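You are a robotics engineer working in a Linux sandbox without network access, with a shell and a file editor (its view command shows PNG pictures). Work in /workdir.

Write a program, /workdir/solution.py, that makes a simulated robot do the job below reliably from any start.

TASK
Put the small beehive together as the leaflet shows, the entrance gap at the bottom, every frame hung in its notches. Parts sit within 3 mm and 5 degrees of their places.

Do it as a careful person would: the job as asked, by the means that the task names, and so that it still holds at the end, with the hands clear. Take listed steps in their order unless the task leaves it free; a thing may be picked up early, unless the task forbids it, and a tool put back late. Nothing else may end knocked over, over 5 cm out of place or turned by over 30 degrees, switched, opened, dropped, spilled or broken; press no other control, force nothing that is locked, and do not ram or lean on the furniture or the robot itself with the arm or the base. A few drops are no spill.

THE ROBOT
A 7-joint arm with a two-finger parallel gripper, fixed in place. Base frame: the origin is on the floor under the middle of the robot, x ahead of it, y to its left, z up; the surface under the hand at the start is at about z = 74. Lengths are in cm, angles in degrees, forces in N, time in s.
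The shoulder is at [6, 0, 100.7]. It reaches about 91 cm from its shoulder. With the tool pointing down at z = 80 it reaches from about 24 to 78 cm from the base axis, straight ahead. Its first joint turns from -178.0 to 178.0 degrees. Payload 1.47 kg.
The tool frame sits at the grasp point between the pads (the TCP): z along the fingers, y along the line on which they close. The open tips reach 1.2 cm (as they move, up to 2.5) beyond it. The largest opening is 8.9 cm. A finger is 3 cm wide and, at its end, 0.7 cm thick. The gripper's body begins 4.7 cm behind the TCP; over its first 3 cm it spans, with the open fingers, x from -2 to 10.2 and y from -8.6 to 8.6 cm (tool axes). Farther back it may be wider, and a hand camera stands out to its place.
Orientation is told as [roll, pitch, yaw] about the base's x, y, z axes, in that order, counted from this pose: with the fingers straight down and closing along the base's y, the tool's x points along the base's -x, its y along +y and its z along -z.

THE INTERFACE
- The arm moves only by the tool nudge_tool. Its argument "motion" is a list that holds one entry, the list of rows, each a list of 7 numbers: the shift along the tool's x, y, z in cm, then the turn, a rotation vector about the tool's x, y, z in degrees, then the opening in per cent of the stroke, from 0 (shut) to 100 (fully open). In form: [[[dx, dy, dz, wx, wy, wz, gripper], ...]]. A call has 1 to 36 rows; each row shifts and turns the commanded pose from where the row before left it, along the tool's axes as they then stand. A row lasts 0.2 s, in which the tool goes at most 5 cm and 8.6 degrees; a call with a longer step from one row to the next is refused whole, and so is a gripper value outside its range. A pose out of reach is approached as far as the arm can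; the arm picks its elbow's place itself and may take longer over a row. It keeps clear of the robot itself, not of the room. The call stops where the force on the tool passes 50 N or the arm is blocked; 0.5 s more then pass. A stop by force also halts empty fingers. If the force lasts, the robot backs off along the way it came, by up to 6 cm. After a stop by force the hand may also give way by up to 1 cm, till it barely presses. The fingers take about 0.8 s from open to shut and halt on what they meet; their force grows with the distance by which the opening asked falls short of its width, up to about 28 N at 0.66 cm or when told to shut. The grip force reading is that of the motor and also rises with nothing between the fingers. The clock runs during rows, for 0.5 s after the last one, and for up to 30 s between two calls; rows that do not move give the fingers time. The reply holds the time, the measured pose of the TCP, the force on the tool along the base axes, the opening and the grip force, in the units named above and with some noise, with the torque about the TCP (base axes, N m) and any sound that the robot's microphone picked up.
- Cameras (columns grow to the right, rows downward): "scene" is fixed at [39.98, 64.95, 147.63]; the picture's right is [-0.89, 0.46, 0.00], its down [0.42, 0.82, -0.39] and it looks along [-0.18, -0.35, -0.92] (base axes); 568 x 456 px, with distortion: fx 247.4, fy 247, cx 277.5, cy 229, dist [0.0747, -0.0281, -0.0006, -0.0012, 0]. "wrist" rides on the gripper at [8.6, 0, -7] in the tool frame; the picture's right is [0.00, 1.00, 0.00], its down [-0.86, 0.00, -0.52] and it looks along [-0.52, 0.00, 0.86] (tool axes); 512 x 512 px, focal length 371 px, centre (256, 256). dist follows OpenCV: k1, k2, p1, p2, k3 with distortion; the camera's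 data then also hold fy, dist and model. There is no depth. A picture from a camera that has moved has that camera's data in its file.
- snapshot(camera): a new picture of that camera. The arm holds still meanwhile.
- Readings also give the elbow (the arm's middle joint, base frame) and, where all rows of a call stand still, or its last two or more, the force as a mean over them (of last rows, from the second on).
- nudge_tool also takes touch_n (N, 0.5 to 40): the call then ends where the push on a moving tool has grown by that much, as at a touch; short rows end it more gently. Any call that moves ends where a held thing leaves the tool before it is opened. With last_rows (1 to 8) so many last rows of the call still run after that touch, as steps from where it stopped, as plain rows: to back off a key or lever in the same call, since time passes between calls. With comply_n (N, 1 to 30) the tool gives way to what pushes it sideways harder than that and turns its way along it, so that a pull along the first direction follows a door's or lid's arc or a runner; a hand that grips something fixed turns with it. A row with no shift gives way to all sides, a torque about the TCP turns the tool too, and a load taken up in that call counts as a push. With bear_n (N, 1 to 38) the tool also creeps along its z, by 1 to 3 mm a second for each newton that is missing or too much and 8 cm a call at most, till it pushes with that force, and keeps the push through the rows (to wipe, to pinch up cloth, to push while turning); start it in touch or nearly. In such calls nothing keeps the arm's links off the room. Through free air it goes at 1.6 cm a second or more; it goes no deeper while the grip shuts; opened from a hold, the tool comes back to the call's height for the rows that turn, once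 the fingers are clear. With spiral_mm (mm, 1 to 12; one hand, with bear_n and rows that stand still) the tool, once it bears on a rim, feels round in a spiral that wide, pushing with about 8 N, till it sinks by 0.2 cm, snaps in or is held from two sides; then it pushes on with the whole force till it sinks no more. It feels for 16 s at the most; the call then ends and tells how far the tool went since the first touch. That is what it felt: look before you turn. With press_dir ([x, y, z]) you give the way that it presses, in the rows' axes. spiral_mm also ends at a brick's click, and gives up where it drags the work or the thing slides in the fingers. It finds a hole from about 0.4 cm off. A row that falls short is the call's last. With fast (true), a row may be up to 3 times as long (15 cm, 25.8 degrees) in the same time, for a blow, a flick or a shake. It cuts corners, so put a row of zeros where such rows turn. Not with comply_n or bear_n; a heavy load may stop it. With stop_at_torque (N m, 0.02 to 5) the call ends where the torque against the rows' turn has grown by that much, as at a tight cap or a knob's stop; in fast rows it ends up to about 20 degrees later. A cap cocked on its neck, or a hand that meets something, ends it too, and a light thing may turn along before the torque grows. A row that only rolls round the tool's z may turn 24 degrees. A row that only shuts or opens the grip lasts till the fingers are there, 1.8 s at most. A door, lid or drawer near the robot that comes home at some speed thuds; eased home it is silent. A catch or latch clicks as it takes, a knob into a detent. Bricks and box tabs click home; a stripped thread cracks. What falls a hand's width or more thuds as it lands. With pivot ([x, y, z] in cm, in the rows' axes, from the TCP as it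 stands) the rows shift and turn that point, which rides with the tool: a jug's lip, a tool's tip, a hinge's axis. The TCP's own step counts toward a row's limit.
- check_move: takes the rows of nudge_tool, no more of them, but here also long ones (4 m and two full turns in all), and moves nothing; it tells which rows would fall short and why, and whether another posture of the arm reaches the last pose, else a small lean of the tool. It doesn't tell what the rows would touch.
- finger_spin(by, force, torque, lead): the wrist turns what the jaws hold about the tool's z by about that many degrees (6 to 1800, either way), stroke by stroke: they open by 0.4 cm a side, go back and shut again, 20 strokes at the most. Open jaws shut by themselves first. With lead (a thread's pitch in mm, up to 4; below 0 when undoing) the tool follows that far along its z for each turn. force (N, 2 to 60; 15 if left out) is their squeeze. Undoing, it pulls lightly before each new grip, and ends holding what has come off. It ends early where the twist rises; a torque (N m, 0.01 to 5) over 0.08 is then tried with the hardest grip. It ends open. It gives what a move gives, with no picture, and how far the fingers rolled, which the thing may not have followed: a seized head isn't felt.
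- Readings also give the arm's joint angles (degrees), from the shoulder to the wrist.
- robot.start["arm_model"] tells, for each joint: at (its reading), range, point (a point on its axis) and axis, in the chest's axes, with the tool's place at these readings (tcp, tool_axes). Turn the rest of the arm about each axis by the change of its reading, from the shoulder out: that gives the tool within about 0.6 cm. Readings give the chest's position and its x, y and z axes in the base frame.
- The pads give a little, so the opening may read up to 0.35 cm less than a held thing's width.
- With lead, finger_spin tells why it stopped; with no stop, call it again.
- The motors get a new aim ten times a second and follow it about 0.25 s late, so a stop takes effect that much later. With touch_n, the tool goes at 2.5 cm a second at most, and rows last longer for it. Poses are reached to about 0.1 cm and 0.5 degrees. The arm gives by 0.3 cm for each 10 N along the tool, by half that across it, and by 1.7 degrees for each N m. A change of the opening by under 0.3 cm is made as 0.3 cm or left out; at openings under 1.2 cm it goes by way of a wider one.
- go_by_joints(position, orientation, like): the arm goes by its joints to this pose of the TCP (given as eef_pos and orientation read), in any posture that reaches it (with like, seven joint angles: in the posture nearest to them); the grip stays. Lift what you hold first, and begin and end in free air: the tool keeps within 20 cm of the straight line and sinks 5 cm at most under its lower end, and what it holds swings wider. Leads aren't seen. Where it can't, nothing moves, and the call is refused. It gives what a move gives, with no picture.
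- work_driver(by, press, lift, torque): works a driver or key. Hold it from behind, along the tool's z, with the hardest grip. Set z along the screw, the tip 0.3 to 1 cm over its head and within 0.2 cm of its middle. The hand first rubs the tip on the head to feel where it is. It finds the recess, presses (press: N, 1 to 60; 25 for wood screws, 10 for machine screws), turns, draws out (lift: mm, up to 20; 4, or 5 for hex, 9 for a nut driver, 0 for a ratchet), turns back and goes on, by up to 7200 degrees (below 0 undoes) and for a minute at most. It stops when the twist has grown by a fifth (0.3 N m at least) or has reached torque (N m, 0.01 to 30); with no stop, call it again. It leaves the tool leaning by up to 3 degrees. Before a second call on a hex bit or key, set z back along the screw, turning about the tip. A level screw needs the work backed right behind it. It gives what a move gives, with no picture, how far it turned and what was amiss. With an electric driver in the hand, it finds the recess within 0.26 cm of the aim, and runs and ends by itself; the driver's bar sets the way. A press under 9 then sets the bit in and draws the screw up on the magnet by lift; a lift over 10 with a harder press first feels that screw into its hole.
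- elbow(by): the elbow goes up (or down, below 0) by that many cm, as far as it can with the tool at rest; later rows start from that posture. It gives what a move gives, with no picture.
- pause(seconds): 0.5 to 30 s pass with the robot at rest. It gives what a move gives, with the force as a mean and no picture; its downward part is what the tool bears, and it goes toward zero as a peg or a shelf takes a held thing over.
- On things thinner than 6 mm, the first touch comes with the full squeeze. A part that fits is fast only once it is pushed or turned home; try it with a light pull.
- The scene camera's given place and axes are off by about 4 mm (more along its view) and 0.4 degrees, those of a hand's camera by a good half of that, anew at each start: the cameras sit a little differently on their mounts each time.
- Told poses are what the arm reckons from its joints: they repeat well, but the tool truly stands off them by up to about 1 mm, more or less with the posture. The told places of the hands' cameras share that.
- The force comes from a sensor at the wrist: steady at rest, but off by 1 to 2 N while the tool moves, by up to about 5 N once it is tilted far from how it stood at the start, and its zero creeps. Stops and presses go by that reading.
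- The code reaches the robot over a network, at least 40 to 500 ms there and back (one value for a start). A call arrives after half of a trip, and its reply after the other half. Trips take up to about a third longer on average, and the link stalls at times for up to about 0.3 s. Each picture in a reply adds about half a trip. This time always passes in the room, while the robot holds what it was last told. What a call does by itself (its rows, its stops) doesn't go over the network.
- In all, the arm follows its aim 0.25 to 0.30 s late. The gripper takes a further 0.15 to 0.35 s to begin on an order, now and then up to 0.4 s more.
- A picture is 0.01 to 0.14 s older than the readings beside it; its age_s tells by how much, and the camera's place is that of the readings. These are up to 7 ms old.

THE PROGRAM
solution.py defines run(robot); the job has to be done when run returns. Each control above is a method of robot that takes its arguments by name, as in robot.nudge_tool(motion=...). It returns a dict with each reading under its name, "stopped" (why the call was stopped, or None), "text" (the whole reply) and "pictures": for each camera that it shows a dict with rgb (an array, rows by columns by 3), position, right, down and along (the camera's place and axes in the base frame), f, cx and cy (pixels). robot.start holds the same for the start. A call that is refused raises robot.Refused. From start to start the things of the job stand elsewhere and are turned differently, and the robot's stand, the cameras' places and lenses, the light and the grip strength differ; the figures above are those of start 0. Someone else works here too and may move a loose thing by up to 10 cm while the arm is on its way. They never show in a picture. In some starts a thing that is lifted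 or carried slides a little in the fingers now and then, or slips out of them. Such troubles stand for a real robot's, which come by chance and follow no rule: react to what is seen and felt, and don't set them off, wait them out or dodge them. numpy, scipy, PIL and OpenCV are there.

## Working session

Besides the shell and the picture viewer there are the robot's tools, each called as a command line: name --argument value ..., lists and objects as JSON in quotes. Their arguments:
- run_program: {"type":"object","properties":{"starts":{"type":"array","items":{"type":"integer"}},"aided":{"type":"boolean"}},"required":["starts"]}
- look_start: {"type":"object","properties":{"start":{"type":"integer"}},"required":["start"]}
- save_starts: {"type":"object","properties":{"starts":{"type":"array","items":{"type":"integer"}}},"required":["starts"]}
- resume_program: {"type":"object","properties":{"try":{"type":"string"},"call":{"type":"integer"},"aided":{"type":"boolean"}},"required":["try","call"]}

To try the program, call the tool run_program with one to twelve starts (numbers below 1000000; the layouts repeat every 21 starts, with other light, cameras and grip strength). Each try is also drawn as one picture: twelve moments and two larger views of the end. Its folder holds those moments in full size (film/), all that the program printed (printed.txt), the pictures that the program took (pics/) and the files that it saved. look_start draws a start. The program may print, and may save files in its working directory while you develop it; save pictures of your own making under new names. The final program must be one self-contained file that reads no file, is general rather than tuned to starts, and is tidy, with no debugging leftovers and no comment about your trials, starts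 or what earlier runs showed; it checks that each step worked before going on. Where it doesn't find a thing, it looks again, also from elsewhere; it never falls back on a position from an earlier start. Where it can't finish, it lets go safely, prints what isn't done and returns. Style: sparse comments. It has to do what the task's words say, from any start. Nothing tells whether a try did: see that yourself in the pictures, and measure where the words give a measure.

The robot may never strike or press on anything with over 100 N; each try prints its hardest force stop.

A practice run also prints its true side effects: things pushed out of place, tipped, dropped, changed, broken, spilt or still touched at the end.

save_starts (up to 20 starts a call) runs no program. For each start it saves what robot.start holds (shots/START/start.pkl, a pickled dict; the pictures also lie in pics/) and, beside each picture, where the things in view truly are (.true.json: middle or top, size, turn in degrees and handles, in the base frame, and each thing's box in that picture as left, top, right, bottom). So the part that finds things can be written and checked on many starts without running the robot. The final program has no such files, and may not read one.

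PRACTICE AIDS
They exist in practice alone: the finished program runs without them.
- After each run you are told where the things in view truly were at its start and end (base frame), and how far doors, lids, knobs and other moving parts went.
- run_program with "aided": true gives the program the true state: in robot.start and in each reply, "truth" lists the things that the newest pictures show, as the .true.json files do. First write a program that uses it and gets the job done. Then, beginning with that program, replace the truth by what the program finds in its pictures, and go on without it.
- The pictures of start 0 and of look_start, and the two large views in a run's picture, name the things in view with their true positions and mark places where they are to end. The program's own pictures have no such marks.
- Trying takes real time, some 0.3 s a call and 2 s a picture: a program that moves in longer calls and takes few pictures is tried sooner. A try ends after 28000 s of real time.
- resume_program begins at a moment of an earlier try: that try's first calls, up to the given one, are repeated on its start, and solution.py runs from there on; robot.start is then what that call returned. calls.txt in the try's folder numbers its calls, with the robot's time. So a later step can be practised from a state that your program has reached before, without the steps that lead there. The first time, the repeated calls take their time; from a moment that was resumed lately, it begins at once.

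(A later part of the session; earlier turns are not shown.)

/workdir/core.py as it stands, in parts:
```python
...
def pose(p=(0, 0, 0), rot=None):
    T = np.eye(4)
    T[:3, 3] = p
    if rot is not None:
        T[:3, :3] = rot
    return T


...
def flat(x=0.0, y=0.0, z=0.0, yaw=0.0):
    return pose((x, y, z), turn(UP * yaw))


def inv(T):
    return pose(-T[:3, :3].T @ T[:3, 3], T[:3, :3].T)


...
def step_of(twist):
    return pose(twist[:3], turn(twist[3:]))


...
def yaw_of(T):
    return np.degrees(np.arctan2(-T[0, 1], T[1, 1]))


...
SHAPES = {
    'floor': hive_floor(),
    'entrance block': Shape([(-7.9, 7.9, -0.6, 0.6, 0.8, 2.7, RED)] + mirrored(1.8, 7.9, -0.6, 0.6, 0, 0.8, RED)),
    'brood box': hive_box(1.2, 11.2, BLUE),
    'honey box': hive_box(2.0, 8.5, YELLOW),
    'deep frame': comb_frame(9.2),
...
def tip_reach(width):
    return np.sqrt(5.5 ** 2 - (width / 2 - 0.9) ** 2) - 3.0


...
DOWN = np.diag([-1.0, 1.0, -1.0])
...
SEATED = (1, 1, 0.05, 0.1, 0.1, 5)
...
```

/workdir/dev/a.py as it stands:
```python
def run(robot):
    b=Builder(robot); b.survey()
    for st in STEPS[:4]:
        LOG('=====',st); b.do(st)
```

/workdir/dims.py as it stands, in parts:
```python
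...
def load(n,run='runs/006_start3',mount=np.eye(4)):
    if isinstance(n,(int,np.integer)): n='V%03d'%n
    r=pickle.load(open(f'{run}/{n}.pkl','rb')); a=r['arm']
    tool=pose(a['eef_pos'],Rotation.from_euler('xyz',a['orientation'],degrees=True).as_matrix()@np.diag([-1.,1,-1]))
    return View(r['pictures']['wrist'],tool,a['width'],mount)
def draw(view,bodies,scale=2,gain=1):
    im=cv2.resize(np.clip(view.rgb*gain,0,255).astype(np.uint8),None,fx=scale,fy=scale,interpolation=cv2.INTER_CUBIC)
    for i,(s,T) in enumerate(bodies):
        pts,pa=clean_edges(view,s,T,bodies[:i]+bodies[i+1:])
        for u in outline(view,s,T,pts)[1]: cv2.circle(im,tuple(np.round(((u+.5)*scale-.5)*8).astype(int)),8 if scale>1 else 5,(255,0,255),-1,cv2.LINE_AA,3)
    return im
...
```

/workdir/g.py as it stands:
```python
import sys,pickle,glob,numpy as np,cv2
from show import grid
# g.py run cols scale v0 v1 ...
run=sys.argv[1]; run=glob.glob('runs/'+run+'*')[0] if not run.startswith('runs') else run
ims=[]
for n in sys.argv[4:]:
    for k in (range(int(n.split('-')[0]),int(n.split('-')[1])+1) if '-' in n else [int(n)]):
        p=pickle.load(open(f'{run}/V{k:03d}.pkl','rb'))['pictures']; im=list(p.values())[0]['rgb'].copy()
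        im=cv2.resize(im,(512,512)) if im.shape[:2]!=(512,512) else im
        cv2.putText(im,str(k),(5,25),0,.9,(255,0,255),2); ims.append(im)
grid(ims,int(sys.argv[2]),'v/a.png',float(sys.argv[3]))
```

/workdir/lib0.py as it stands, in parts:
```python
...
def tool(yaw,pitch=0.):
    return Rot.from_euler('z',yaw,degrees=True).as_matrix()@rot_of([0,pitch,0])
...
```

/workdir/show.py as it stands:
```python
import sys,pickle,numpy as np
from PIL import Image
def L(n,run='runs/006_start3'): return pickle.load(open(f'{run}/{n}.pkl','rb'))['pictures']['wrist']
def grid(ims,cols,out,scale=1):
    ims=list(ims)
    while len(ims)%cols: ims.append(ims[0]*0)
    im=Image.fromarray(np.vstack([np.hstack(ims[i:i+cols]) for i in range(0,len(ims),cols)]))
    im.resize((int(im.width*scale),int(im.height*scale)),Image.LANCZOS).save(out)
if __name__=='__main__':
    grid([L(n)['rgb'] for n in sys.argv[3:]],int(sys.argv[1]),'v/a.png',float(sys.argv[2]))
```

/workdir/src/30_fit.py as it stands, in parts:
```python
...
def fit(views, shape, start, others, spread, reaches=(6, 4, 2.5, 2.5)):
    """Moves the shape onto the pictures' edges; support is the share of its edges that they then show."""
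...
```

run_program --starts '[3]'

```text
start 3: the program ran to its end; ended at 359 s after 220 calls; force stops 0; side effects: hive deep2 is still touched; picture: runs/012_start3/film.png
truly, at the start (base frame, cm): hive floor middle [46.5, -11.7, 76.0], turned -93.0 degrees; entrance block middle [32.3, -16.3, 75.4], turned -103.0 degrees; brood box middle [59.5, 9.5, 79.6], turned -90.0 degrees; deep frame middle [40.3, 18.8, 79.2], turned -96.0 degrees; deep frame middle [39.9, 15.4, 79.2], turned -96.0 degrees; deep frame middle [39.5, 12.1, 79.2], turned -96.0 degrees; deep frame middle [39.2, 8.7, 79.2], turned -96.0 degrees; deep frame middle [38.8, 5.3, 79.2], turned -96.0 degrees; queen excluder middle [42.4, 34.7, 74.5], turned 61.0 degrees; honey box middle [58.4, -35.9, 78.2], turned -89.0 degrees; shallow frame middle [41.7, -31.0, 77.4], turned -109.0 degrees; shallow frame middle [40.6, -34.2, 77.4], turned -109.0 degrees; shallow frame middle [39.4, -37.5, 77.4], turned -109.0 degrees; shallow frame middle [38.3, -40.7, 77.4], turned -109.0 degrees; shallow frame middle [37.2, -43.9, 77.4], turned -109.0 degrees; crown board middle [39.6, -61.4, 74.5], turned -87.0 degrees
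truly, at the end (base frame, cm): hive floor middle [46.5, -11.7, 76.0], turned -93.0 degrees; entrance block middle [41.6, -11.5, 76.5], turned -93.0 degrees; brood box middle [47.9, -11.8, 82.4], turned 87.0 degrees; deep frame middle [40.3, 18.8, 79.2], turned -96.0 degrees; deep frame middle [39.9, 15.4, 79.2], turned -96.0 degrees; deep frame middle [48.1, -5.8, 84.7], turned -93.0 degrees; deep frame middle [39.2, 8.7, 79.2], turned -96.0 degrees; deep frame middle [38.8, 5.3, 79.2], turned -96.0 degrees; queen excluder middle [42.4, 34.7, 74.5], turned 61.0 degrees; honey box middle [58.4, -35.9, 78.2], turned -89.0 degrees; shallow frame middle [41.7, -31.0, 77.4], turned -109.0 degrees; shallow frame middle [40.6, -34.2, 77.4], turned -109.0 degrees; shallow frame middle [39.4, -37.5, 77.4], turned -109.0 degrees; shallow frame middle [38.3, -40.7, 77.4], turned -109.0 degrees; shallow frame middle [37.2, -43.9, 77.4], turned -109.0 degrees; crown board middle [39.6, -61.4, 74.5], turned -87.0 degrees
Traceback (most recent call last):
  File "solution.py", line 1154, in run
    try: _run(_Rec(robot))
         ~~~~^^^^^^^^^^^^^
  File "solution.py", line 1129, in run
    LOG('=====',st); b.do(st)
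                     ~~~~^^^^
  File "solution.py", line 1121, in do
    self.place(step, support, seat)
    ~~~~~~~~~~^^^^^^^^^^^^^^^^^^^^^
  File "solution.py", line 1102, in place
    raise Trouble(f'the {thing.kind} does not go down')
<run_path>.Trouble: the deep frame does not go down
```

```bash
cd /workdir
cat > lg.sh <<'EOF'
#!/bin/bash
# lg.sh RUN : short log
d=$(ls -d /workdir/runs/$1* | head -1); grep -v -E '#[0-9]+ (nudge|pause|go_by)' $d/log.txt | sed -E 's/^ +#([0-9]+) view (V[0-9]+)/[\1 \2]/' | awk '/^\[/{printf "%s ",$0; next}{print}'
EOF
chmod +x lg.sh; ./lg.sh 012 | tail -n +20 | cut -c1-230; python g.py runs/012_start3 4 0.9 16-31
```

```text
detect deep frame 0.82 [38.68  5.3  74.6 ] 83.3
[61 V013] [65 V014] [69 V015] mount [-0.022, 0.03, 0.018, 0.039, 0.213, -0.075]
===== Step(kind='entrance block', support='floor', seat=(0, -6.38, 1.2), fit=2.8, lift=4.0)
plan entrance block 0.9 [0.0, 0.0, 3.4, 0.0, 0.0, 0.0]
[73 V016] measure entrance block sup 1.00 weak 0.75 n 107 col 1.00 [0.0, -0.07, 0.01, -0.0, 0.0, -0.01] [32.28, -16.28, 74.01]
settle [np.float64(0.6)] [0.052, 0.012, -0.045] [-0.1, 0.1, 0.2]
[83 V017] grip entrance block ['0.97/0.69', '0.97/0.69'] 66 [0.04, 0.01, -0.12, -0.09, -1.12, -0.23] doubt [0.019, 0.083, 0.037, 1.788, 0.263, 0.045]
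measure floor sup 0.98 weak 0.93 n 179 col 0.72 [0.01, 0.01, -0.0, 0.01, -0.01, 0.02] [48.0, -11.78, 74.0]
[87 V018] grip entrance block ['0.94/0.60', '0.94/0.60'] 68 [0.02, 0.03, -0.06, 0.0, -0.07, 0.02] doubt [0.019, 0.083, 0.038, 1.792, 0.267, 0.048]
measure floor sup 0.95 weak 0.94 n 301 col 0.73 [0.0, 0.0, -0.01, 0.05, 0.01, 0.02] [48.0, -11.78, 73.99]
settle [np.float64(0.5)] [0.033, 0.013, 0.018] [-0.03, 0.08, 0.01]
touch [-0.01, -0.02, 2.23, -0.03, -0.08, 0.01] [-0.4, 0.2, 0.0] [0.05, 0.0, 0.0]
[93 V019] grip entrance block ['0.97/0.80', '0.97/0.80'] 66 [-0.01, -0.03, -0.01, 0.09, 0.07, 0.02] doubt [0.019, 0.083, 0.037, 1.789, 0.262, 0.047]
measure floor sup 0.93 weak 0.92 n 301 col 0.72 [-0.0, -0.0, -0.0, 0.03, 0.0, 0.01] [48.0, -11.77, 73.99]
settle [np.float64(1.0)] [-0.044, 0.06, -0.002] [0.09, 0.01, 0.02]
touch [-0.04, -0.01, 2.21, 0.09, -0.01, -0.08] [-0.3, 0.6, 0.0] [0.02, -0.01, -0.03]
[99 V020] grip entrance block ['0.97/0.77', '0.96/0.76'] 68 [-0.01, 0.02, -0.01, -0.03, 0.07, -0.01] doubt [0.019, 0.083, 0.036, 1.788, 0.257, 0.049]
measure floor sup 0.94 weak 0.92 n 300 col 0.74 [0.0, -0.0, -0.0, 0.01, 0.0, 0.01] [48.0, -11.77, 73.98]
settle [np.float64(1.0)] [-0.056, 0.054, -0.076] [0.07, -0.05, 0.0]
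touch [-0.06, 0.05, 2.26, 0.07, 0.05, -0.1] [-0.2, 0.2, 0.0] [0.06, -0.01, -0.02]
[105 V021] grip entrance block ['0.98/0.86', '0.98/0.86'] 64 [0.03, 0.0, 0.01, 0.02, 0.04, -0.01] doubt [0.019, 0.083, 0.038, 1.791, 0.266, 0.049]
measure floor sup 0.94 weak 0.92 n 295 col 0.71 [-0.0, 0.0, -0.0, 0.02, -0.02, 0.02] [48.0, -11.77, 73.98]
settle [np.float64(1.9), np.float64(0.7)] [-0.006, 0.041, 0.007] [0.1, -0.07, -0.02]
touch [-0.02, -0.03, 2.2, 0.2, 0.08, 0.07] [-0.7, -0.1, -0.3] [0.04, 0.02, 0.05]
[112 V022] grip entrance block ['0.99/0.86', '0.99/0.86'] 58 [-0.01, -0.01, 0.03, 0.02, -0.06, 0.04] doubt [0.019, 0.083, 0.038, 1.789, 0.267, 0.05]
measure floor sup 0.94 weak 0.94 n 300 col 0.71 [0.01, 0.0, 0.01, 0.0, -0.02, -0.03] [48.0, -11.78, 73.99]
settle [np.float64(1.6), np.float64(1.0)] [0.061, 0.025, -0.018] [0.12, -0.0, 0.05]
touch [0.02, -0.01, 0.03, 0.12, 0.0, -0.05] [0.0, -0.3, 0.1] [0.06, -0.01, -0.03]
[122 V023] measure floor sup 1.00 weak 0.99 n 311 col 0.54 [-0.0, 0.06, 0.02, -0.04, -0.05, 0.07] [48.06, -11.78, 74.01]
measure entrance block sup 0.81 weak 0.00 n 87 col 0.97 [0.0, -0.01, 0.02, 0.0, 0.02, 0.23] [41.65, -11.43, 75.23]
===== Step(kind='brood box', support='floor', seat=(0, 0, 2.8), fit=1.2, lift=4.0)
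plan brood box 1.0 [0.0, -6.8, 10.3, 0.0, 0.0, 180.0]
[127 V024] measure brood box sup 0.91 weak 0.91 n 482 col 0.75 [-0.01, -0.02, 0.01, 0.04, 0.0, -0.1] [59.47, 9.54, 74.0]
settle [np.float64(0.5)] [0.01, 0.031, 0.008] [-0.16, 0.1, -0.18]
[137 V025] grip brood box ['0.89/0.71', '0.89/0.81'] 162 [-0.15, -0.04, -0.21, -0.26, 0.52, -0.01] doubt [0.017, 0.012, 0.017, 0.067, 0.083, 0.046]
measure floor sup 1.00 weak 0.99 n 226 col 0.42 [0.04, -0.05, 0.01, -0.02, -0.02, -0.11] [48.01, -11.82, 74.01]
[141 V026] grip brood box ['0.83/0.82', '0.86/0.81'] 169 [0.25, 0.09, -0.15, 0.27, -1.36, 0.04] doubt [0.017, 0.012, 0.017, 0.066, 0.08, 0.044]
measure floor sup 0.84 weak 0.71 n 278 col 0.35 [-0.0, 0.02, 0.02, -0.0, -0.02, 0.03] [48.03, -11.82, 74.03]
settle [np.float64(0.5)] [0.032, 0.028, 0.055] [0.06, 0.05, -0.01]
touch [0.03, 0.1, -0.29, 0.24, -0.15, -0.01] [-0.3, -0.1, -2.8] [-0.06, 0.08, 0.0]
[150 V027] measure floor sup 0.95 weak 0.92 n 96 col 0.14 [0.02, -0.03, 0.02, -0.02, 0.01, 0.08] [47.98, -11.83, 74.04]
measure brood box sup 0.93 weak 0.89 n 571 col 0.51 [-0.08, -0.14, 0.25, -0.45, 0.38, 0.08] [47.97, -11.76, 76.77]
check brood box [-0.05, -0.04, -0.04, -0.21, 0.23, 0.07]
===== Step(kind='deep frame', support='brood box', seat=(-6, 0, 1.77), fit=0.95, lift=10.5)
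plan deep frame 2.4 [0.0, 0.0, 10.6, 0.0, 0.0, 90.0]
[154 V028] measure deep frame sup 0.97 weak 0.75 n 93 col 0.91 [0.02, -0.03, 0.02, -0.0, -0.0, 0.16] [39.51, 12.1, 74.62]
settle [np.float64(0.5)] [-0.001, -0.047, -0.08] [0.1, 0.0, -0.09]
[164 V029] grip deep frame ['0.86/0.63', '0.86/0.63'] 65 [-0.02, -0.07, 0.04, -0.22, 0.21, 0.05] doubt [0.201, 0.039, 0.031, 0.206, 1.259, 0.061]
measure brood box sup 0.83 weak 0.80 n 593 col 0.75 [-0.02, 0.06, 0.06, 0.23, -0.01, -0.03] [48.03, -11.74, 76.83]
[168 V030] grip deep frame ['0.90/0.63', '1.00/0.91'] 59 [0.01, -0.17, 0.11, -0.02, -0.16, -0.02] doubt [0.188, 0.049, 0.032, 0.235, 1.178, 0.057]
measure brood box sup 0.74 weak 0.71 n 864 col 0.74 [0.02, 0.0, 0.01, 0.03, -0.09, -0.01] [48.03, -11.76, 76.84]
settle [np.float64(1.6), np.float64(1.2), np.float64(1.6), np.float64(1.4), np.float64(2.3), np.float64(2.0)] [-0.012, 0.052, -0.0] [-0.02, -0.11, -0.04]
touch [0.0, -0.06, 1.02, -0.11, -0.02, 0.06] [1.5, -1.2, 0.8] [0.04, 0.0, 0.05]
[180 V031] grip deep frame ['0.91/0.66', '0.90/0.63'] 50 [0.01, 0.02, 0.05, 0.02, -0.03, 0.04] doubt [0.186, 0.174, 0.118, 0.816, 1.169, 0.121]
measure brood box sup 0.68 weak 0.66 n 844 col 0.71 [-0.0, 0.0, 0.0, 0.07, -0.03, 0.04] [48.04, -11.76, 76.84]
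settle [np.float64(1.1), np.float64(2.1), np.float64(1.1), np.float64(1.4), np.float64(1.5), np.float64(1.7)] [-0.032, -0.112, 0.021] [-0.07, -0.02, -0.04]
touch [0.1, -0.1, 0.79, -0.22, -0.07, 0.16] [2.3, -1.3, -0.3] [0.04, -0.04, 0.07]
[192 V032] grip deep frame ['0.90/0.67', '0.87/0.65'] 51 [-0.01, -0.01, 0.0, -0.03, -0.14, 0.01] doubt [0.186, 0.165, 0.112, 0.776, 1.17, 0.12]
measure brood box sup 0.65 weak 0.59 n 815 col 0.72 [0.01, 0.0, -0.01, 0.03, -0.04, -0.01] [48.04, -11.77, 76.83]
settle [np.float64(1.4), np.float64(2.4), np.float64(1.1), np.float64(1.0)] [-0.036, -0.056, -0.052] [-0.26, -0.02, -0.02]
touch [0.07, 0.04, 1.18, -0.12, -0.26, -0.02] [2.7, -0.3, 0.8] [0.08, 0.02, 0.0]
[201 V033] grip deep frame ['0.93/0.67', '0.91/0.65'] 61 [0.01, 0.03, -0.04, 0.15, 0.11, -0.05] doubt [0.186, 0.052, 0.035, 0.25, 1.167, 0.06]
measure brood box sup 0.69 weak 0.65 n 865 col 0.72 [0.01, -0.01, -0.01, 0.1, -0.08, 0.1] [48.03, -11.78, 76.82]
settle [np.float64(1.3), np.float64(1.0), np.float64(0.7)] [0.026, 0.014, 0.022] [-0.23, 0.23, -0.17]
touch [0.1, -0.07, 0.77, 0.23, -0.23, -0.17] [-0.1, -0.3, 0.0] [0.07, -0.02, -0.01]
[209 V034] grip deep frame ['1.00/0.91', '0.88/0.65'] 54 [0.02, 0.0, -0.03, 0.01, 0.14, -0.03] doubt [0.186, 0.05, 0.033, 0.238, 1.169, 0.064]
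measure brood box sup 0.72 weak 0.70 n 857 col 0.75 [-0.01, 0.01, 0.01, -0.04, -0.0, -0.03] [48.04, -11.76, 76.83]
settle [np.float64(2.2), np.float64(1.0)] [-0.031, 0.049, 0.018] [-0.1, 0.2, -0.17]
touch [0.08, -0.03, 0.73, 0.2, -0.1, -0.17] [-0.1, -0.3, 0.0] [0.06, 0.0, -0.01]
[216 V035] grip deep frame ['0.91/0.64', '0.92/0.64'] 56 [-0.01, -0.06, 0.02, -0.16, -0.13, 0.02] doubt [0.186, 0.073, 0.049, 0.347, 1.168, 0.071]
measure brood box sup 0.73 weak 0.73 n 839 col 0.75 [0.0, 0.0, -0.0, 0.04, 0.02, 0.01] [48.04, -11.77, 76.83]
settle [np.float64(1.0)] [-0.01, -0.059, 0.04] [-0.2, 0.08, -0.16]
touch [0.01, -0.12, 0.98, -0.12, -0.2, 0.04] [2.1, -1.2, -0.4] [0.02, -0.05, 0.07]
Traceback (most recent call last):
  File "solution.py", line 1154, in run
    try: _run(_Rec(robot))
         ~~~~^^^^^^^^^^^^^
  File "solution.py", line 1129, in run
    LOG('=====',st); b.do(st)
                     ~~~~^^^^
  File "solution.py", line 1121, in do
    self.place(step, support, seat)
    ~~~~~~~~~~^^^^^^^^^^^^^^^^^^^^^
  File "solution.py", line 1102, in place
    raise Trouble(f'the {thing.kind} does not go down')
<run_path>.Trouble: the deep frame does not go down

cpu 30
```

View /workdir/v/a.png

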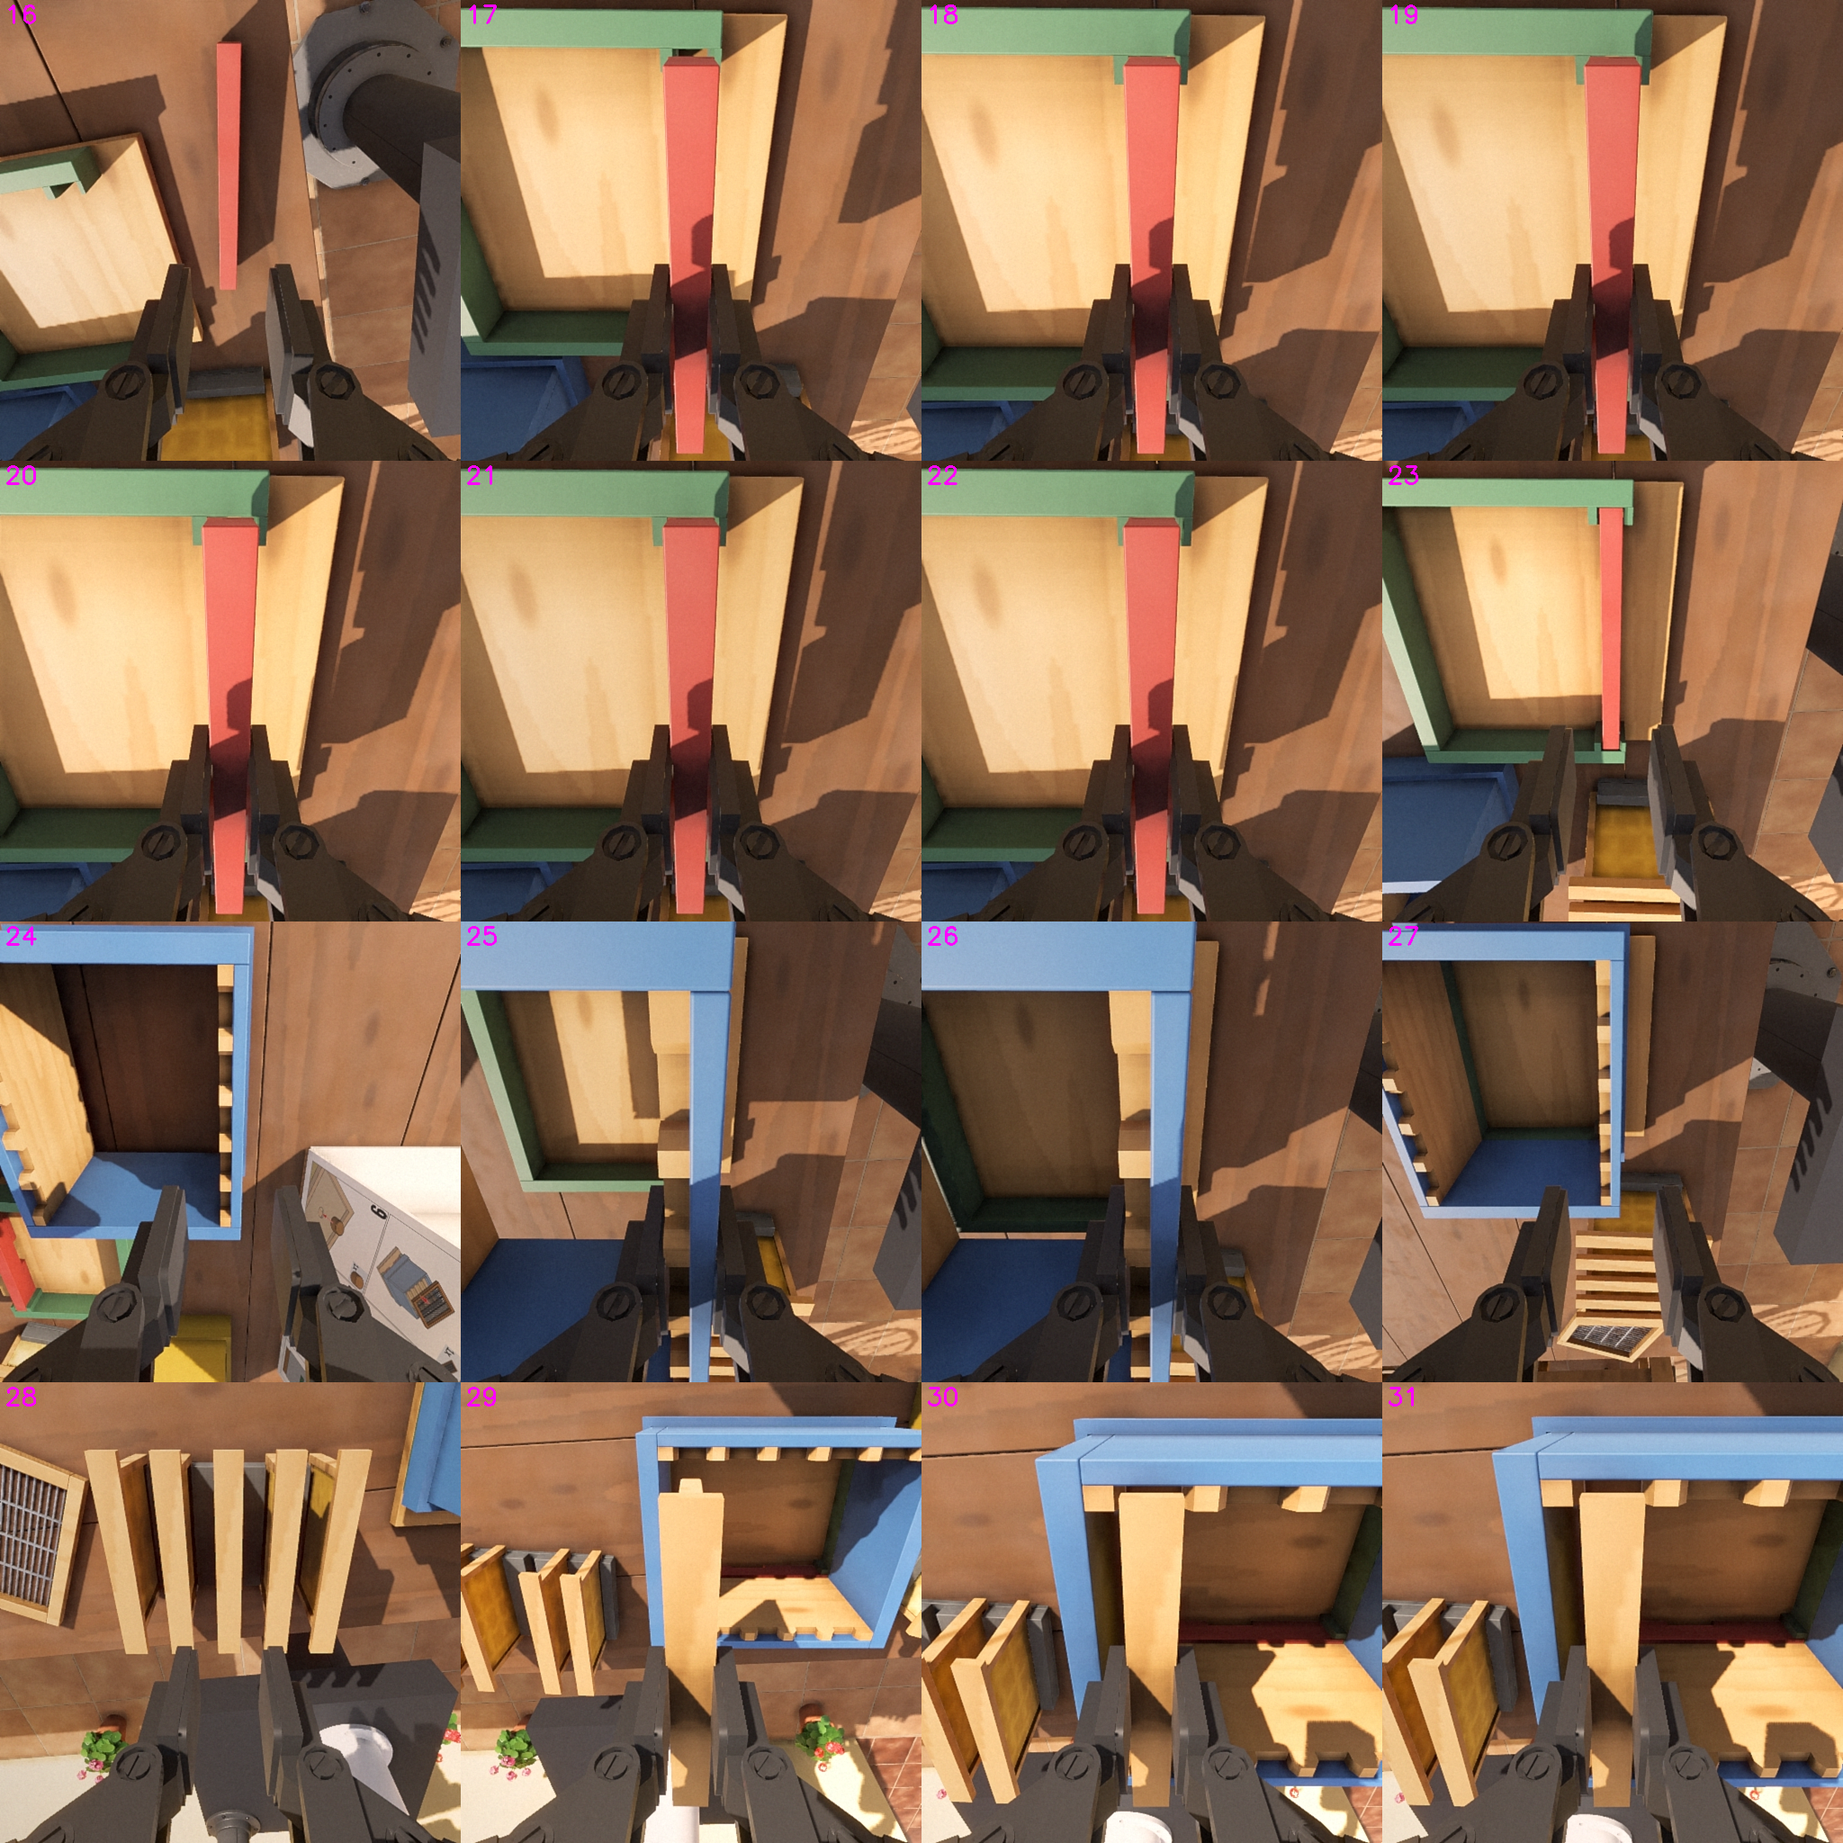

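```bash
cd /workdir; grep -E '^ +#(7[4-9]|8[0-9]|9[0-2]|11[3-9]|12[0-2]|12[89]|13[0-9]|14[0-9]|16[5-9]|17[0-9]|20[2-8]) ' runs/012_start3/log.txt | sed -E "s/\['mean force: (.*)'\]/M\1/; s/ j \[[^]]*\]//" | cut -c1-330
```

```text
   #74 nudge 3 135.4 [32.24, -16.29, 80.78] [-0.1, -0.1, 76.7] F [-0.1, -0.3, 0.2] [0.06, -0.01, 0.0] w 2.81 0.1 
   #75 nudge 2 136.6 [32.23, -16.29, 79.85] [-0.1, -0.1, 76.7] F [-0.2, -0.3, 0.1] [0.05, -0.03, 0.0] w 2.81 0.1 
   #76 nudge 13 139.9 [32.27, -16.33, 77.38] [-0.1, -0.1, 76.7] F [-0.1, -0.3, 0.2] [0.05, -0.02, -0.01] w 2.81 0.1 
   #77 nudge 1 141.5 [32.26, -16.33, 77.38] [-0.1, -0.1, 76.7] F [-0.1, -0.4, 0.1] [0.07, -0.01, 0.0] w 1.18 27.5 M[-0.18, -0.32, 0.19]
   #78 pause  142.7 [32.26, -16.33, 77.38] [-0.2, 0.0, 76.7] F [-0.2, -0.3, 0.1] [0.05, -0.03, 0.0] w 1.18 27.0 M[-0.22, -0.29, 0.31]
   #79 nudge 3 144.0 [32.24, -16.28, 81.38] [-0.1, -0.1, 76.7] F [-0.2, -0.2, -0.2] [0.04, -0.02, -0.01] w 1.18 26.8 
   #80 nudge 5 146.6 [41.51, -11.55, 88.01] [-0.1, 0.3, 87.2] F [-0.1, -0.3, -0.1] [0.06, -0.02, 0.0] w 1.18 27.3 
   #81 nudge 1 148.4 [41.63, -11.48, 85.0] [-0.1, 0.3, 87.2] F [-0.2, -0.2, -0.1] [0.04, -0.03, 0.0] w 1.18 26.8 
   #82 pause  149.6 [41.62, -11.48, 85.0] [-0.1, 0.3, 87.2] F [-0.3, -0.3, -0.2] [0.05, -0.03, 0.0] w 1.18 27.3 M[-0.19, -0.29, -0.12]
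   #83 view V017
   #84 nudge 2 151.3 [41.68, -11.43, 82.72] [0.0, 1.2, 87.2] F [-0.2, -0.2, 0.0] [0.04, -0.03, -0.01] w 1.18 26.9 
   #85 nudge 2 152.4 [41.63, -11.54, 82.22] [0.0, 1.1, 87.2] F [-0.2, 0.0, -0.1] [0.01, -0.02, 0.01] w 1.18 27.0 
   #86 pause  153.6 [41.64, -11.53, 82.24] [0.0, 1.1, 87.2] F [-0.2, -0.1, 0.0] [0.02, -0.04, 0.01] w 1.18 26.9 M[-0.21, -0.13, -0.09]
   #87 view V018
   #88 nudge 2 155.3 [41.63, -11.51, 82.01] [0.0, 1.1, 87.2] F [-0.1, -0.2, -0.2] [0.03, -0.02, 0.0] w 1.18 27.1 
   #89 nudge 33 158.2 [41.67, -11.51, 80.96] [0.0, 1.1, 87.2] F [-0.3, 0.2, 0.1] [0.04, -0.02, -0.02] w 1.18 27.1 ["stopped in row 11: the force on the tool changed by as much as was asked; the commanded pose now lies on the row's line, as far along as the tool got"]
   #90 pause  159.4 [41.68, -11.51, 80.96] [0.0, 1.1, 87.2] F [-0.4, 0.2, 0.0] [0.05, 0.0, 0.0] w 1.18 26.9 M[-0.43, 0.23, 0.02]
   #91 nudge 3 160.8 [41.66, -11.52, 82.26] [0.0, 1.1, 87.2] F [-0.2, -0.3, -0.3] [0.05, -0.02, 0.0] w 1.18 26.3 
   #92 pause  162.0 [41.65, -11.52, 82.24] [0.0, 1.1, 87.2] F [-0.2, -0.3, -0.2] [0.05, -0.03, -0.01] w 1.18 27.3 M[-0.14, -0.28, -0.28]
   #113 nudge 2 190.3 [41.67, -11.48, 82.02] [0.0, 1.1, 87.2] F [0.1, -0.2, -0.2] [0.04, 0.01, 0.0] w 1.18 27.2 
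   #114 nudge 2 191.4 [41.59, -11.41, 82.02] [0.0, 1.1, 87.2] F [0.1, -0.3, -0.2] [0.05, 0.02, -0.01] w 1.18 27.0 
   #115 nudge 33 198.1 [41.66, -11.47, 78.72] [0.0, 1.1, 87.1] F [-0.1, -0.3, 0.0] [0.06, 0.0, -0.03] w 1.18 27.4 ["stopped in row 30: the force on the tool changed by as much as was asked; the commanded pose now lies on the row's line, as far along as the tool got"]
   #116 pause  199.3 [41.66, -11.47, 78.73] [0.0, 1.1, 87.1] F [0.0, -0.3, 0.1] [0.06, -0.01, -0.03] w 1.18 26.5 M[-0.02, -0.3, 0.11]
   #117 nudge 1 200.6 [41.66, -11.47, 78.73] [0.0, 1.1, 87.1] F [0.0, -0.2, -0.1] [0.04, 0.01, -0.02] w 2.81 0.0 M[0.0, -0.21, -0.06]
   #118 pause  201.8 [41.66, -11.47, 78.73] [0.0, 1.1, 87.1] F [-0.1, -0.2, 0.0] [0.04, -0.01, -0.01] w 2.81 0.0 M[-0.01, -0.18, -0.09]
   #119 nudge 4 203.4 [41.58, -11.48, 81.16] [0.0, 1.1, 87.1] F [0.0, -0.1, -0.1] [0.02, 0.0, -0.01] w 2.81 0.1 
   #120 nudge 4 204.9 [41.61, -11.43, 90.19] [-0.1, 1.1, 87.2] F [0.0, 0.0, -0.2] [0.02, 0.0, 0.0] w 2.81 0.1 
   #121 pause  206.1 [41.62, -11.45, 90.15] [0.0, 1.1, 87.1] F [-0.1, -0.3, -0.2] [0.05, -0.01, -0.01] w 2.81 0.1 M[-0.05, -0.17, -0.14]
   #122 view V023
   #128 nudge 2 220.1 [66.33, 9.52, 89.31] [-0.3, -0.1, -89.7] F [-0.2, -0.2, -0.3] [0.04, -0.03, 0.0] w 3.18 0.1 
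   #129 nudge 2 221.3 [66.27, 9.51, 88.28] [-0.2, -0.1, -90.2] F [-0.2, -0.2, -0.1] [0.05, -0.02, 0.0] w 3.18 0.0 
   #130 nudge 20 226.0 [66.29, 9.55, 84.27] [-0.2, -0.1, -90.2] F [0.0, 0.0, -0.2] [0.01, 0.0, 0.0] w 3.18 0.0 
   #131 nudge 1 227.6 [66.29, 9.55, 84.29] [-0.2, 0.0, -90.1] F [0.8, 0.1, -0.1] [0.02, -0.05, 0.01] w 1.41 26.6 M[-0.01, -0.09, -0.07]
   #132 pause  228.8 [66.27, 9.55, 84.29] [-0.2, -0.1, -90.1] F [-1.1, -0.5, 1.1] [0.02, 0.12, 0.11] w 1.41 26.6 M[-0.31, -0.19, 0.33]
   #133 nudge 3 230.1 [66.3, 9.47, 88.2] [0.1, -0.1, -90.2] F [-0.4, -0.1, -4.6] [0.03, -0.33, -0.01] w 1.41 26.5 
   #134 nudge 28 236.8 [41.25, -11.46, 99.53] [0.1, -0.1, 87.3] F [-0.2, -0.2, -4.3] [0.06, 0.26, -0.01] w 1.41 26.9 
   #135 nudge 2 237.9 [41.27, -11.43, 93.57] [-0.2, -0.2, 86.9] F [0.0, -0.1, -4.3] [0.04, 0.28, 0.0] w 1.41 26.9 
   #136 pause  239.1 [41.25, -11.42, 93.58] [-0.1, -0.2, 86.9] F [0.0, -0.1, -4.3] [0.04, 0.27, 0.0] w 1.41 27.1 M[-0.13, -0.16, -4.27]
   #137 view V025
   #138 nudge 2 241.1 [41.18, -11.5, 91.27] [-0.1, 0.2, 86.8] F [-0.1, -0.3, -4.2] [0.07, 0.26, 0.0] w 1.41 26.7 
   #139 nudge 5 242.8 [41.17, -11.55, 89.1] [-0.1, 0.5, 86.8] F [-0.3, -0.2, -4.2] [0.06, 0.23, 0.0] w 1.41 26.7 
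   #140 pause  244.0 [41.17, -11.55, 89.12] [-0.1, 0.5, 86.8] F [-0.2, -0.3, -4.2] [0.07, 0.25, -0.01] w 1.41 26.8 M[-0.22, -0.23, -4.19]
   #141 view V026
   #142 nudge 2 246.0 [41.13, -11.53, 89.12] [0.0, -0.8, 86.9] F [-0.2, -0.3, -4.4] [0.07, 0.24, -0.01] w 1.41 26.7 
   #143 nudge 20 250.9 [41.2, -11.5, 87.15] [-0.3, -0.6, 86.9] F [-0.2, -0.1, -2.7] [-0.07, 0.07, 0.0] w 1.41 26.3 ["stopped in row 20: the force on the tool changed by as much as was asked; the commanded pose now lies on the row's line, as far along as the tool got"]
   #144 pause  252.1 [41.21, -11.5, 87.15] [-0.3, -0.6, 86.9] F [-0.3, -0.1, -2.8] [-0.06, 0.08, 0.0] w 1.41 26.9 M[-0.29, -0.09, -2.72]
   #145 nudge 1 253.5 [41.22, -11.51, 87.16] [0.1, -0.9, 86.9] F [-0.2, -0.3, 0.0] [0.06, -0.03, 0.0] w 3.15 0.1 M[-0.18, -0.12, -0.68]
   #146 pause  254.7 [41.22, -11.51, 87.15] [0.1, -0.9, 86.9] F [-0.1, -0.3, 0.0] [0.06, -0.02, -0.01] w 3.15 0.1 M[-0.1, -0.32, -0.04]
   #147 nudge 6 256.6 [41.17, -11.49, 91.22] [0.1, -0.9, 86.9] F [-0.2, -0.1, -0.2] [0.03, -0.03, -0.01] w 3.15 0.0 
   #148 nudge 4 258.2 [41.17, -11.48, 100.19] [0.0, -0.8, 86.9] F [-0.2, -0.4, -0.2] [0.07, -0.03, -0.01] w 3.15 0.1 
   #149 pause  259.4 [41.18, -11.48, 100.15] [0.1, -0.9, 86.9] F [-0.3, -0.4, 0.0] [0.08, -0.04, -0.01] w 3.15 0.0 M[-0.19, -0.41, -0.09]
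   #165 nudge 2 286.9 [48.36, -5.81, 99.59] [-0.1, 0.0, 176.9] F [-0.2, -0.3, -0.4] [0.06, -0.03, -0.01] w 1.59 26.5 
   #166 nudge 18 291.3 [48.36, -5.75, 90.7] [-0.4, -0.4, 176.9] F [0.0, -0.3, -0.5] [0.06, 0.0, -0.01] w 1.59 26.8 
   #167 pause  292.5 [48.38, -5.75, 90.74] [-0.4, -0.4, 176.9] F [-0.2, -0.4, -0.4] [0.08, -0.02, -0.01] w 1.59 26.6 M[-0.15, -0.34, -0.31]
   #168 view V030
   #169 nudge 2 294.3 [48.19, -5.67, 90.42] [-0.1, 0.0, 176.9] F [-0.1, -0.3, -0.4] [0.06, -0.02, -0.01] w 1.59 26.8 
   #170 nudge 2 295.4 [48.21, -5.84, 90.53] [-0.1, 0.1, 176.9] F [0.0, -0.2, -0.6] [0.06, 0.01, -0.01] w 1.59 27.6 
   #171 nudge 2 296.6 [48.18, -5.67, 90.41] [-0.1, 0.0, 176.9] F [-0.2, -0.4, -0.4] [0.07, -0.03, -0.01] w 1.59 27.0 
   #172 nudge 2 297.7 [48.21, -5.85, 90.51] [-0.1, 0.1, 176.9] F [-0.1, -0.3, -0.3] [0.06, -0.01, -0.01] w 1.59 27.6 
   #173 nudge 2 298.9 [48.11, -5.75, 90.37] [-0.1, 0.0, 176.9] F [-0.1, -0.3, -0.4] [0.07, -0.01, -0.01] w 1.59 27.1 
   #174 nudge 2 300.0 [48.26, -5.73, 90.48] [-0.1, 0.0, 176.9] F [-0.2, -0.2, -0.4] [0.06, -0.02, -0.01] w 1.59 26.8 
   #175 nudge 2 301.1 [48.2, -5.82, 90.46] [-0.1, 0.0, 176.9] F [-0.2, -0.2, -0.3] [0.04, -0.02, 0.0] w 1.59 26.8 
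   #176 nudge 18 303.2 [48.28, -5.82, 90.0] [-0.1, -0.1, 176.9] F [0.4, -0.3, 0.5] [0.05, 0.02, 0.0] w 1.59 26.5 ["stopped in row 7: the force on the tool changed by as much as was asked; the commanded pose now lies on the row's line, as far along as the tool got"]
   #177 pause  304.4 [48.23, -5.77, 90.03] [-0.1, 0.0, 177.0] F [1.5, -1.2, 0.8] [0.04, 0.0, 0.05] w 1.59 26.9 M[1.18, -0.86, 0.62]
   #178 nudge 2 305.6 [48.16, -5.76, 90.61] [-0.1, 0.1, 176.9] F [-0.2, -0.2, -0.4] [0.05, -0.03, -0.01] w 1.59 26.2 
   #179 pause  306.8 [48.16, -5.76, 90.58] [-0.1, 0.0, 176.9] F [-0.3, -0.2, -0.3] [0.05, -0.03, -0.01] w 1.59 27.2 M[-0.21, -0.22, -0.4]
   #202 nudge 2 334.9 [48.27, -5.7, 90.41] [-0.1, 0.0, 176.9] F [-0.1, -0.3, -0.5] [0.07, -0.01, -0.01] w 1.59 27.1 
   #203 nudge 2 336.0 [48.19, -5.8, 90.4] [-0.1, 0.0, 176.9] F [-0.2, -0.2, -0.5] [0.05, -0.02, -0.01] w 1.59 27.4 
   #204 nudge 2 337.1 [48.2, -5.79, 90.39] [-0.1, 0.0, 176.9] F [0.0, -0.1, -0.5] [0.03, 0.01, -0.01] w 1.59 26.5 
   #205 nudge 18 339.6 [48.26, -5.71, 89.73] [-0.1, 0.0, 176.9] F [-0.2, -0.3, 0.1] [0.08, -0.02, -0.01] w 1.59 26.4 ["stopped in row 9: the force on the tool changed by as much as was asked; the commanded pose now lies on the row's line, as far along as the tool got"]
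   #206 pause  340.8 [48.26, -5.71, 89.73] [-0.1, 0.0, 176.9] F [-0.1, -0.3, 0.0] [0.07, -0.02, -0.01] w 1.59 26.9 M[-0.14, -0.26, 0.0]
   #207 nudge 2 341.9 [48.27, -5.75, 90.66] [-0.1, 0.1, 176.9] F [-0.1, -0.2, -0.5] [0.05, 0.01, -0.01] w 1.59 26.6 
   #208 pause  343.1 [48.25, -5.75, 90.61] [-0.1, 0.0, 176.9] F [-0.2, -0.2, -0.6] [0.05, 0.0, -0.01] w 1.59 26.8 M[-0.18, -0.26, -0.46]
```

```bash
cd /workdir; cat > t11.py <<'EOF'
from dims import *
M=step_of(np.array([-0.022, 0.03, 0.018, 0.039, 0.213, -0.075])); R='runs/012_start3'
V={k:load(k,R,M) for k in range(23,36)}
B=SHAPES['brood box']; F=SHAPES['deep frame']
T0=flat(47.97,-11.76,76.8,87.0)
grip=flat(0,0,9.2,90)@pose((0,0,-1.1),DOWN)@pose((0,0,-tip_reach(1.6)))
for k in (27,29,30,31,35):
    v=V[k]; Tf=v.tool@inv(grip)
    f=fit([v],B,T0,[(F,Tf)] if k>28 else [],SEATED); print(k,f.T[:3,3].round(3),yaw_of(f.T).round(2),f.support.round(2),f.doubt.round(3))
ims=[draw(V[k],[(B,T0),(F,V[k].tool@inv(grip))]) for k in (29,30)]
grid(ims,2,'v/a.png')
EOF
python t11.py
```

```text
27 [ 47.973 -11.773  76.779] 87.01 0.93 [0.013 0.008 0.013 0.046 0.066 0.039]
29 [ 48.032 -11.761  76.827] 86.98 0.83 [0.013 0.007 0.013 0.042 0.076 0.041]
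30 [ 47.993 -11.786  76.821] 87.18 0.79 [0.01  0.014 0.016 0.059 0.062 0.066]
31 [ 47.957 -11.795  76.842] 87.27 0.75 [0.011 0.013 0.015 0.06  0.066 0.066]
35 [ 47.949 -11.738  76.798] 87.34 0.82 [0.01  0.013 0.015 0.059 0.063 0.064]
```

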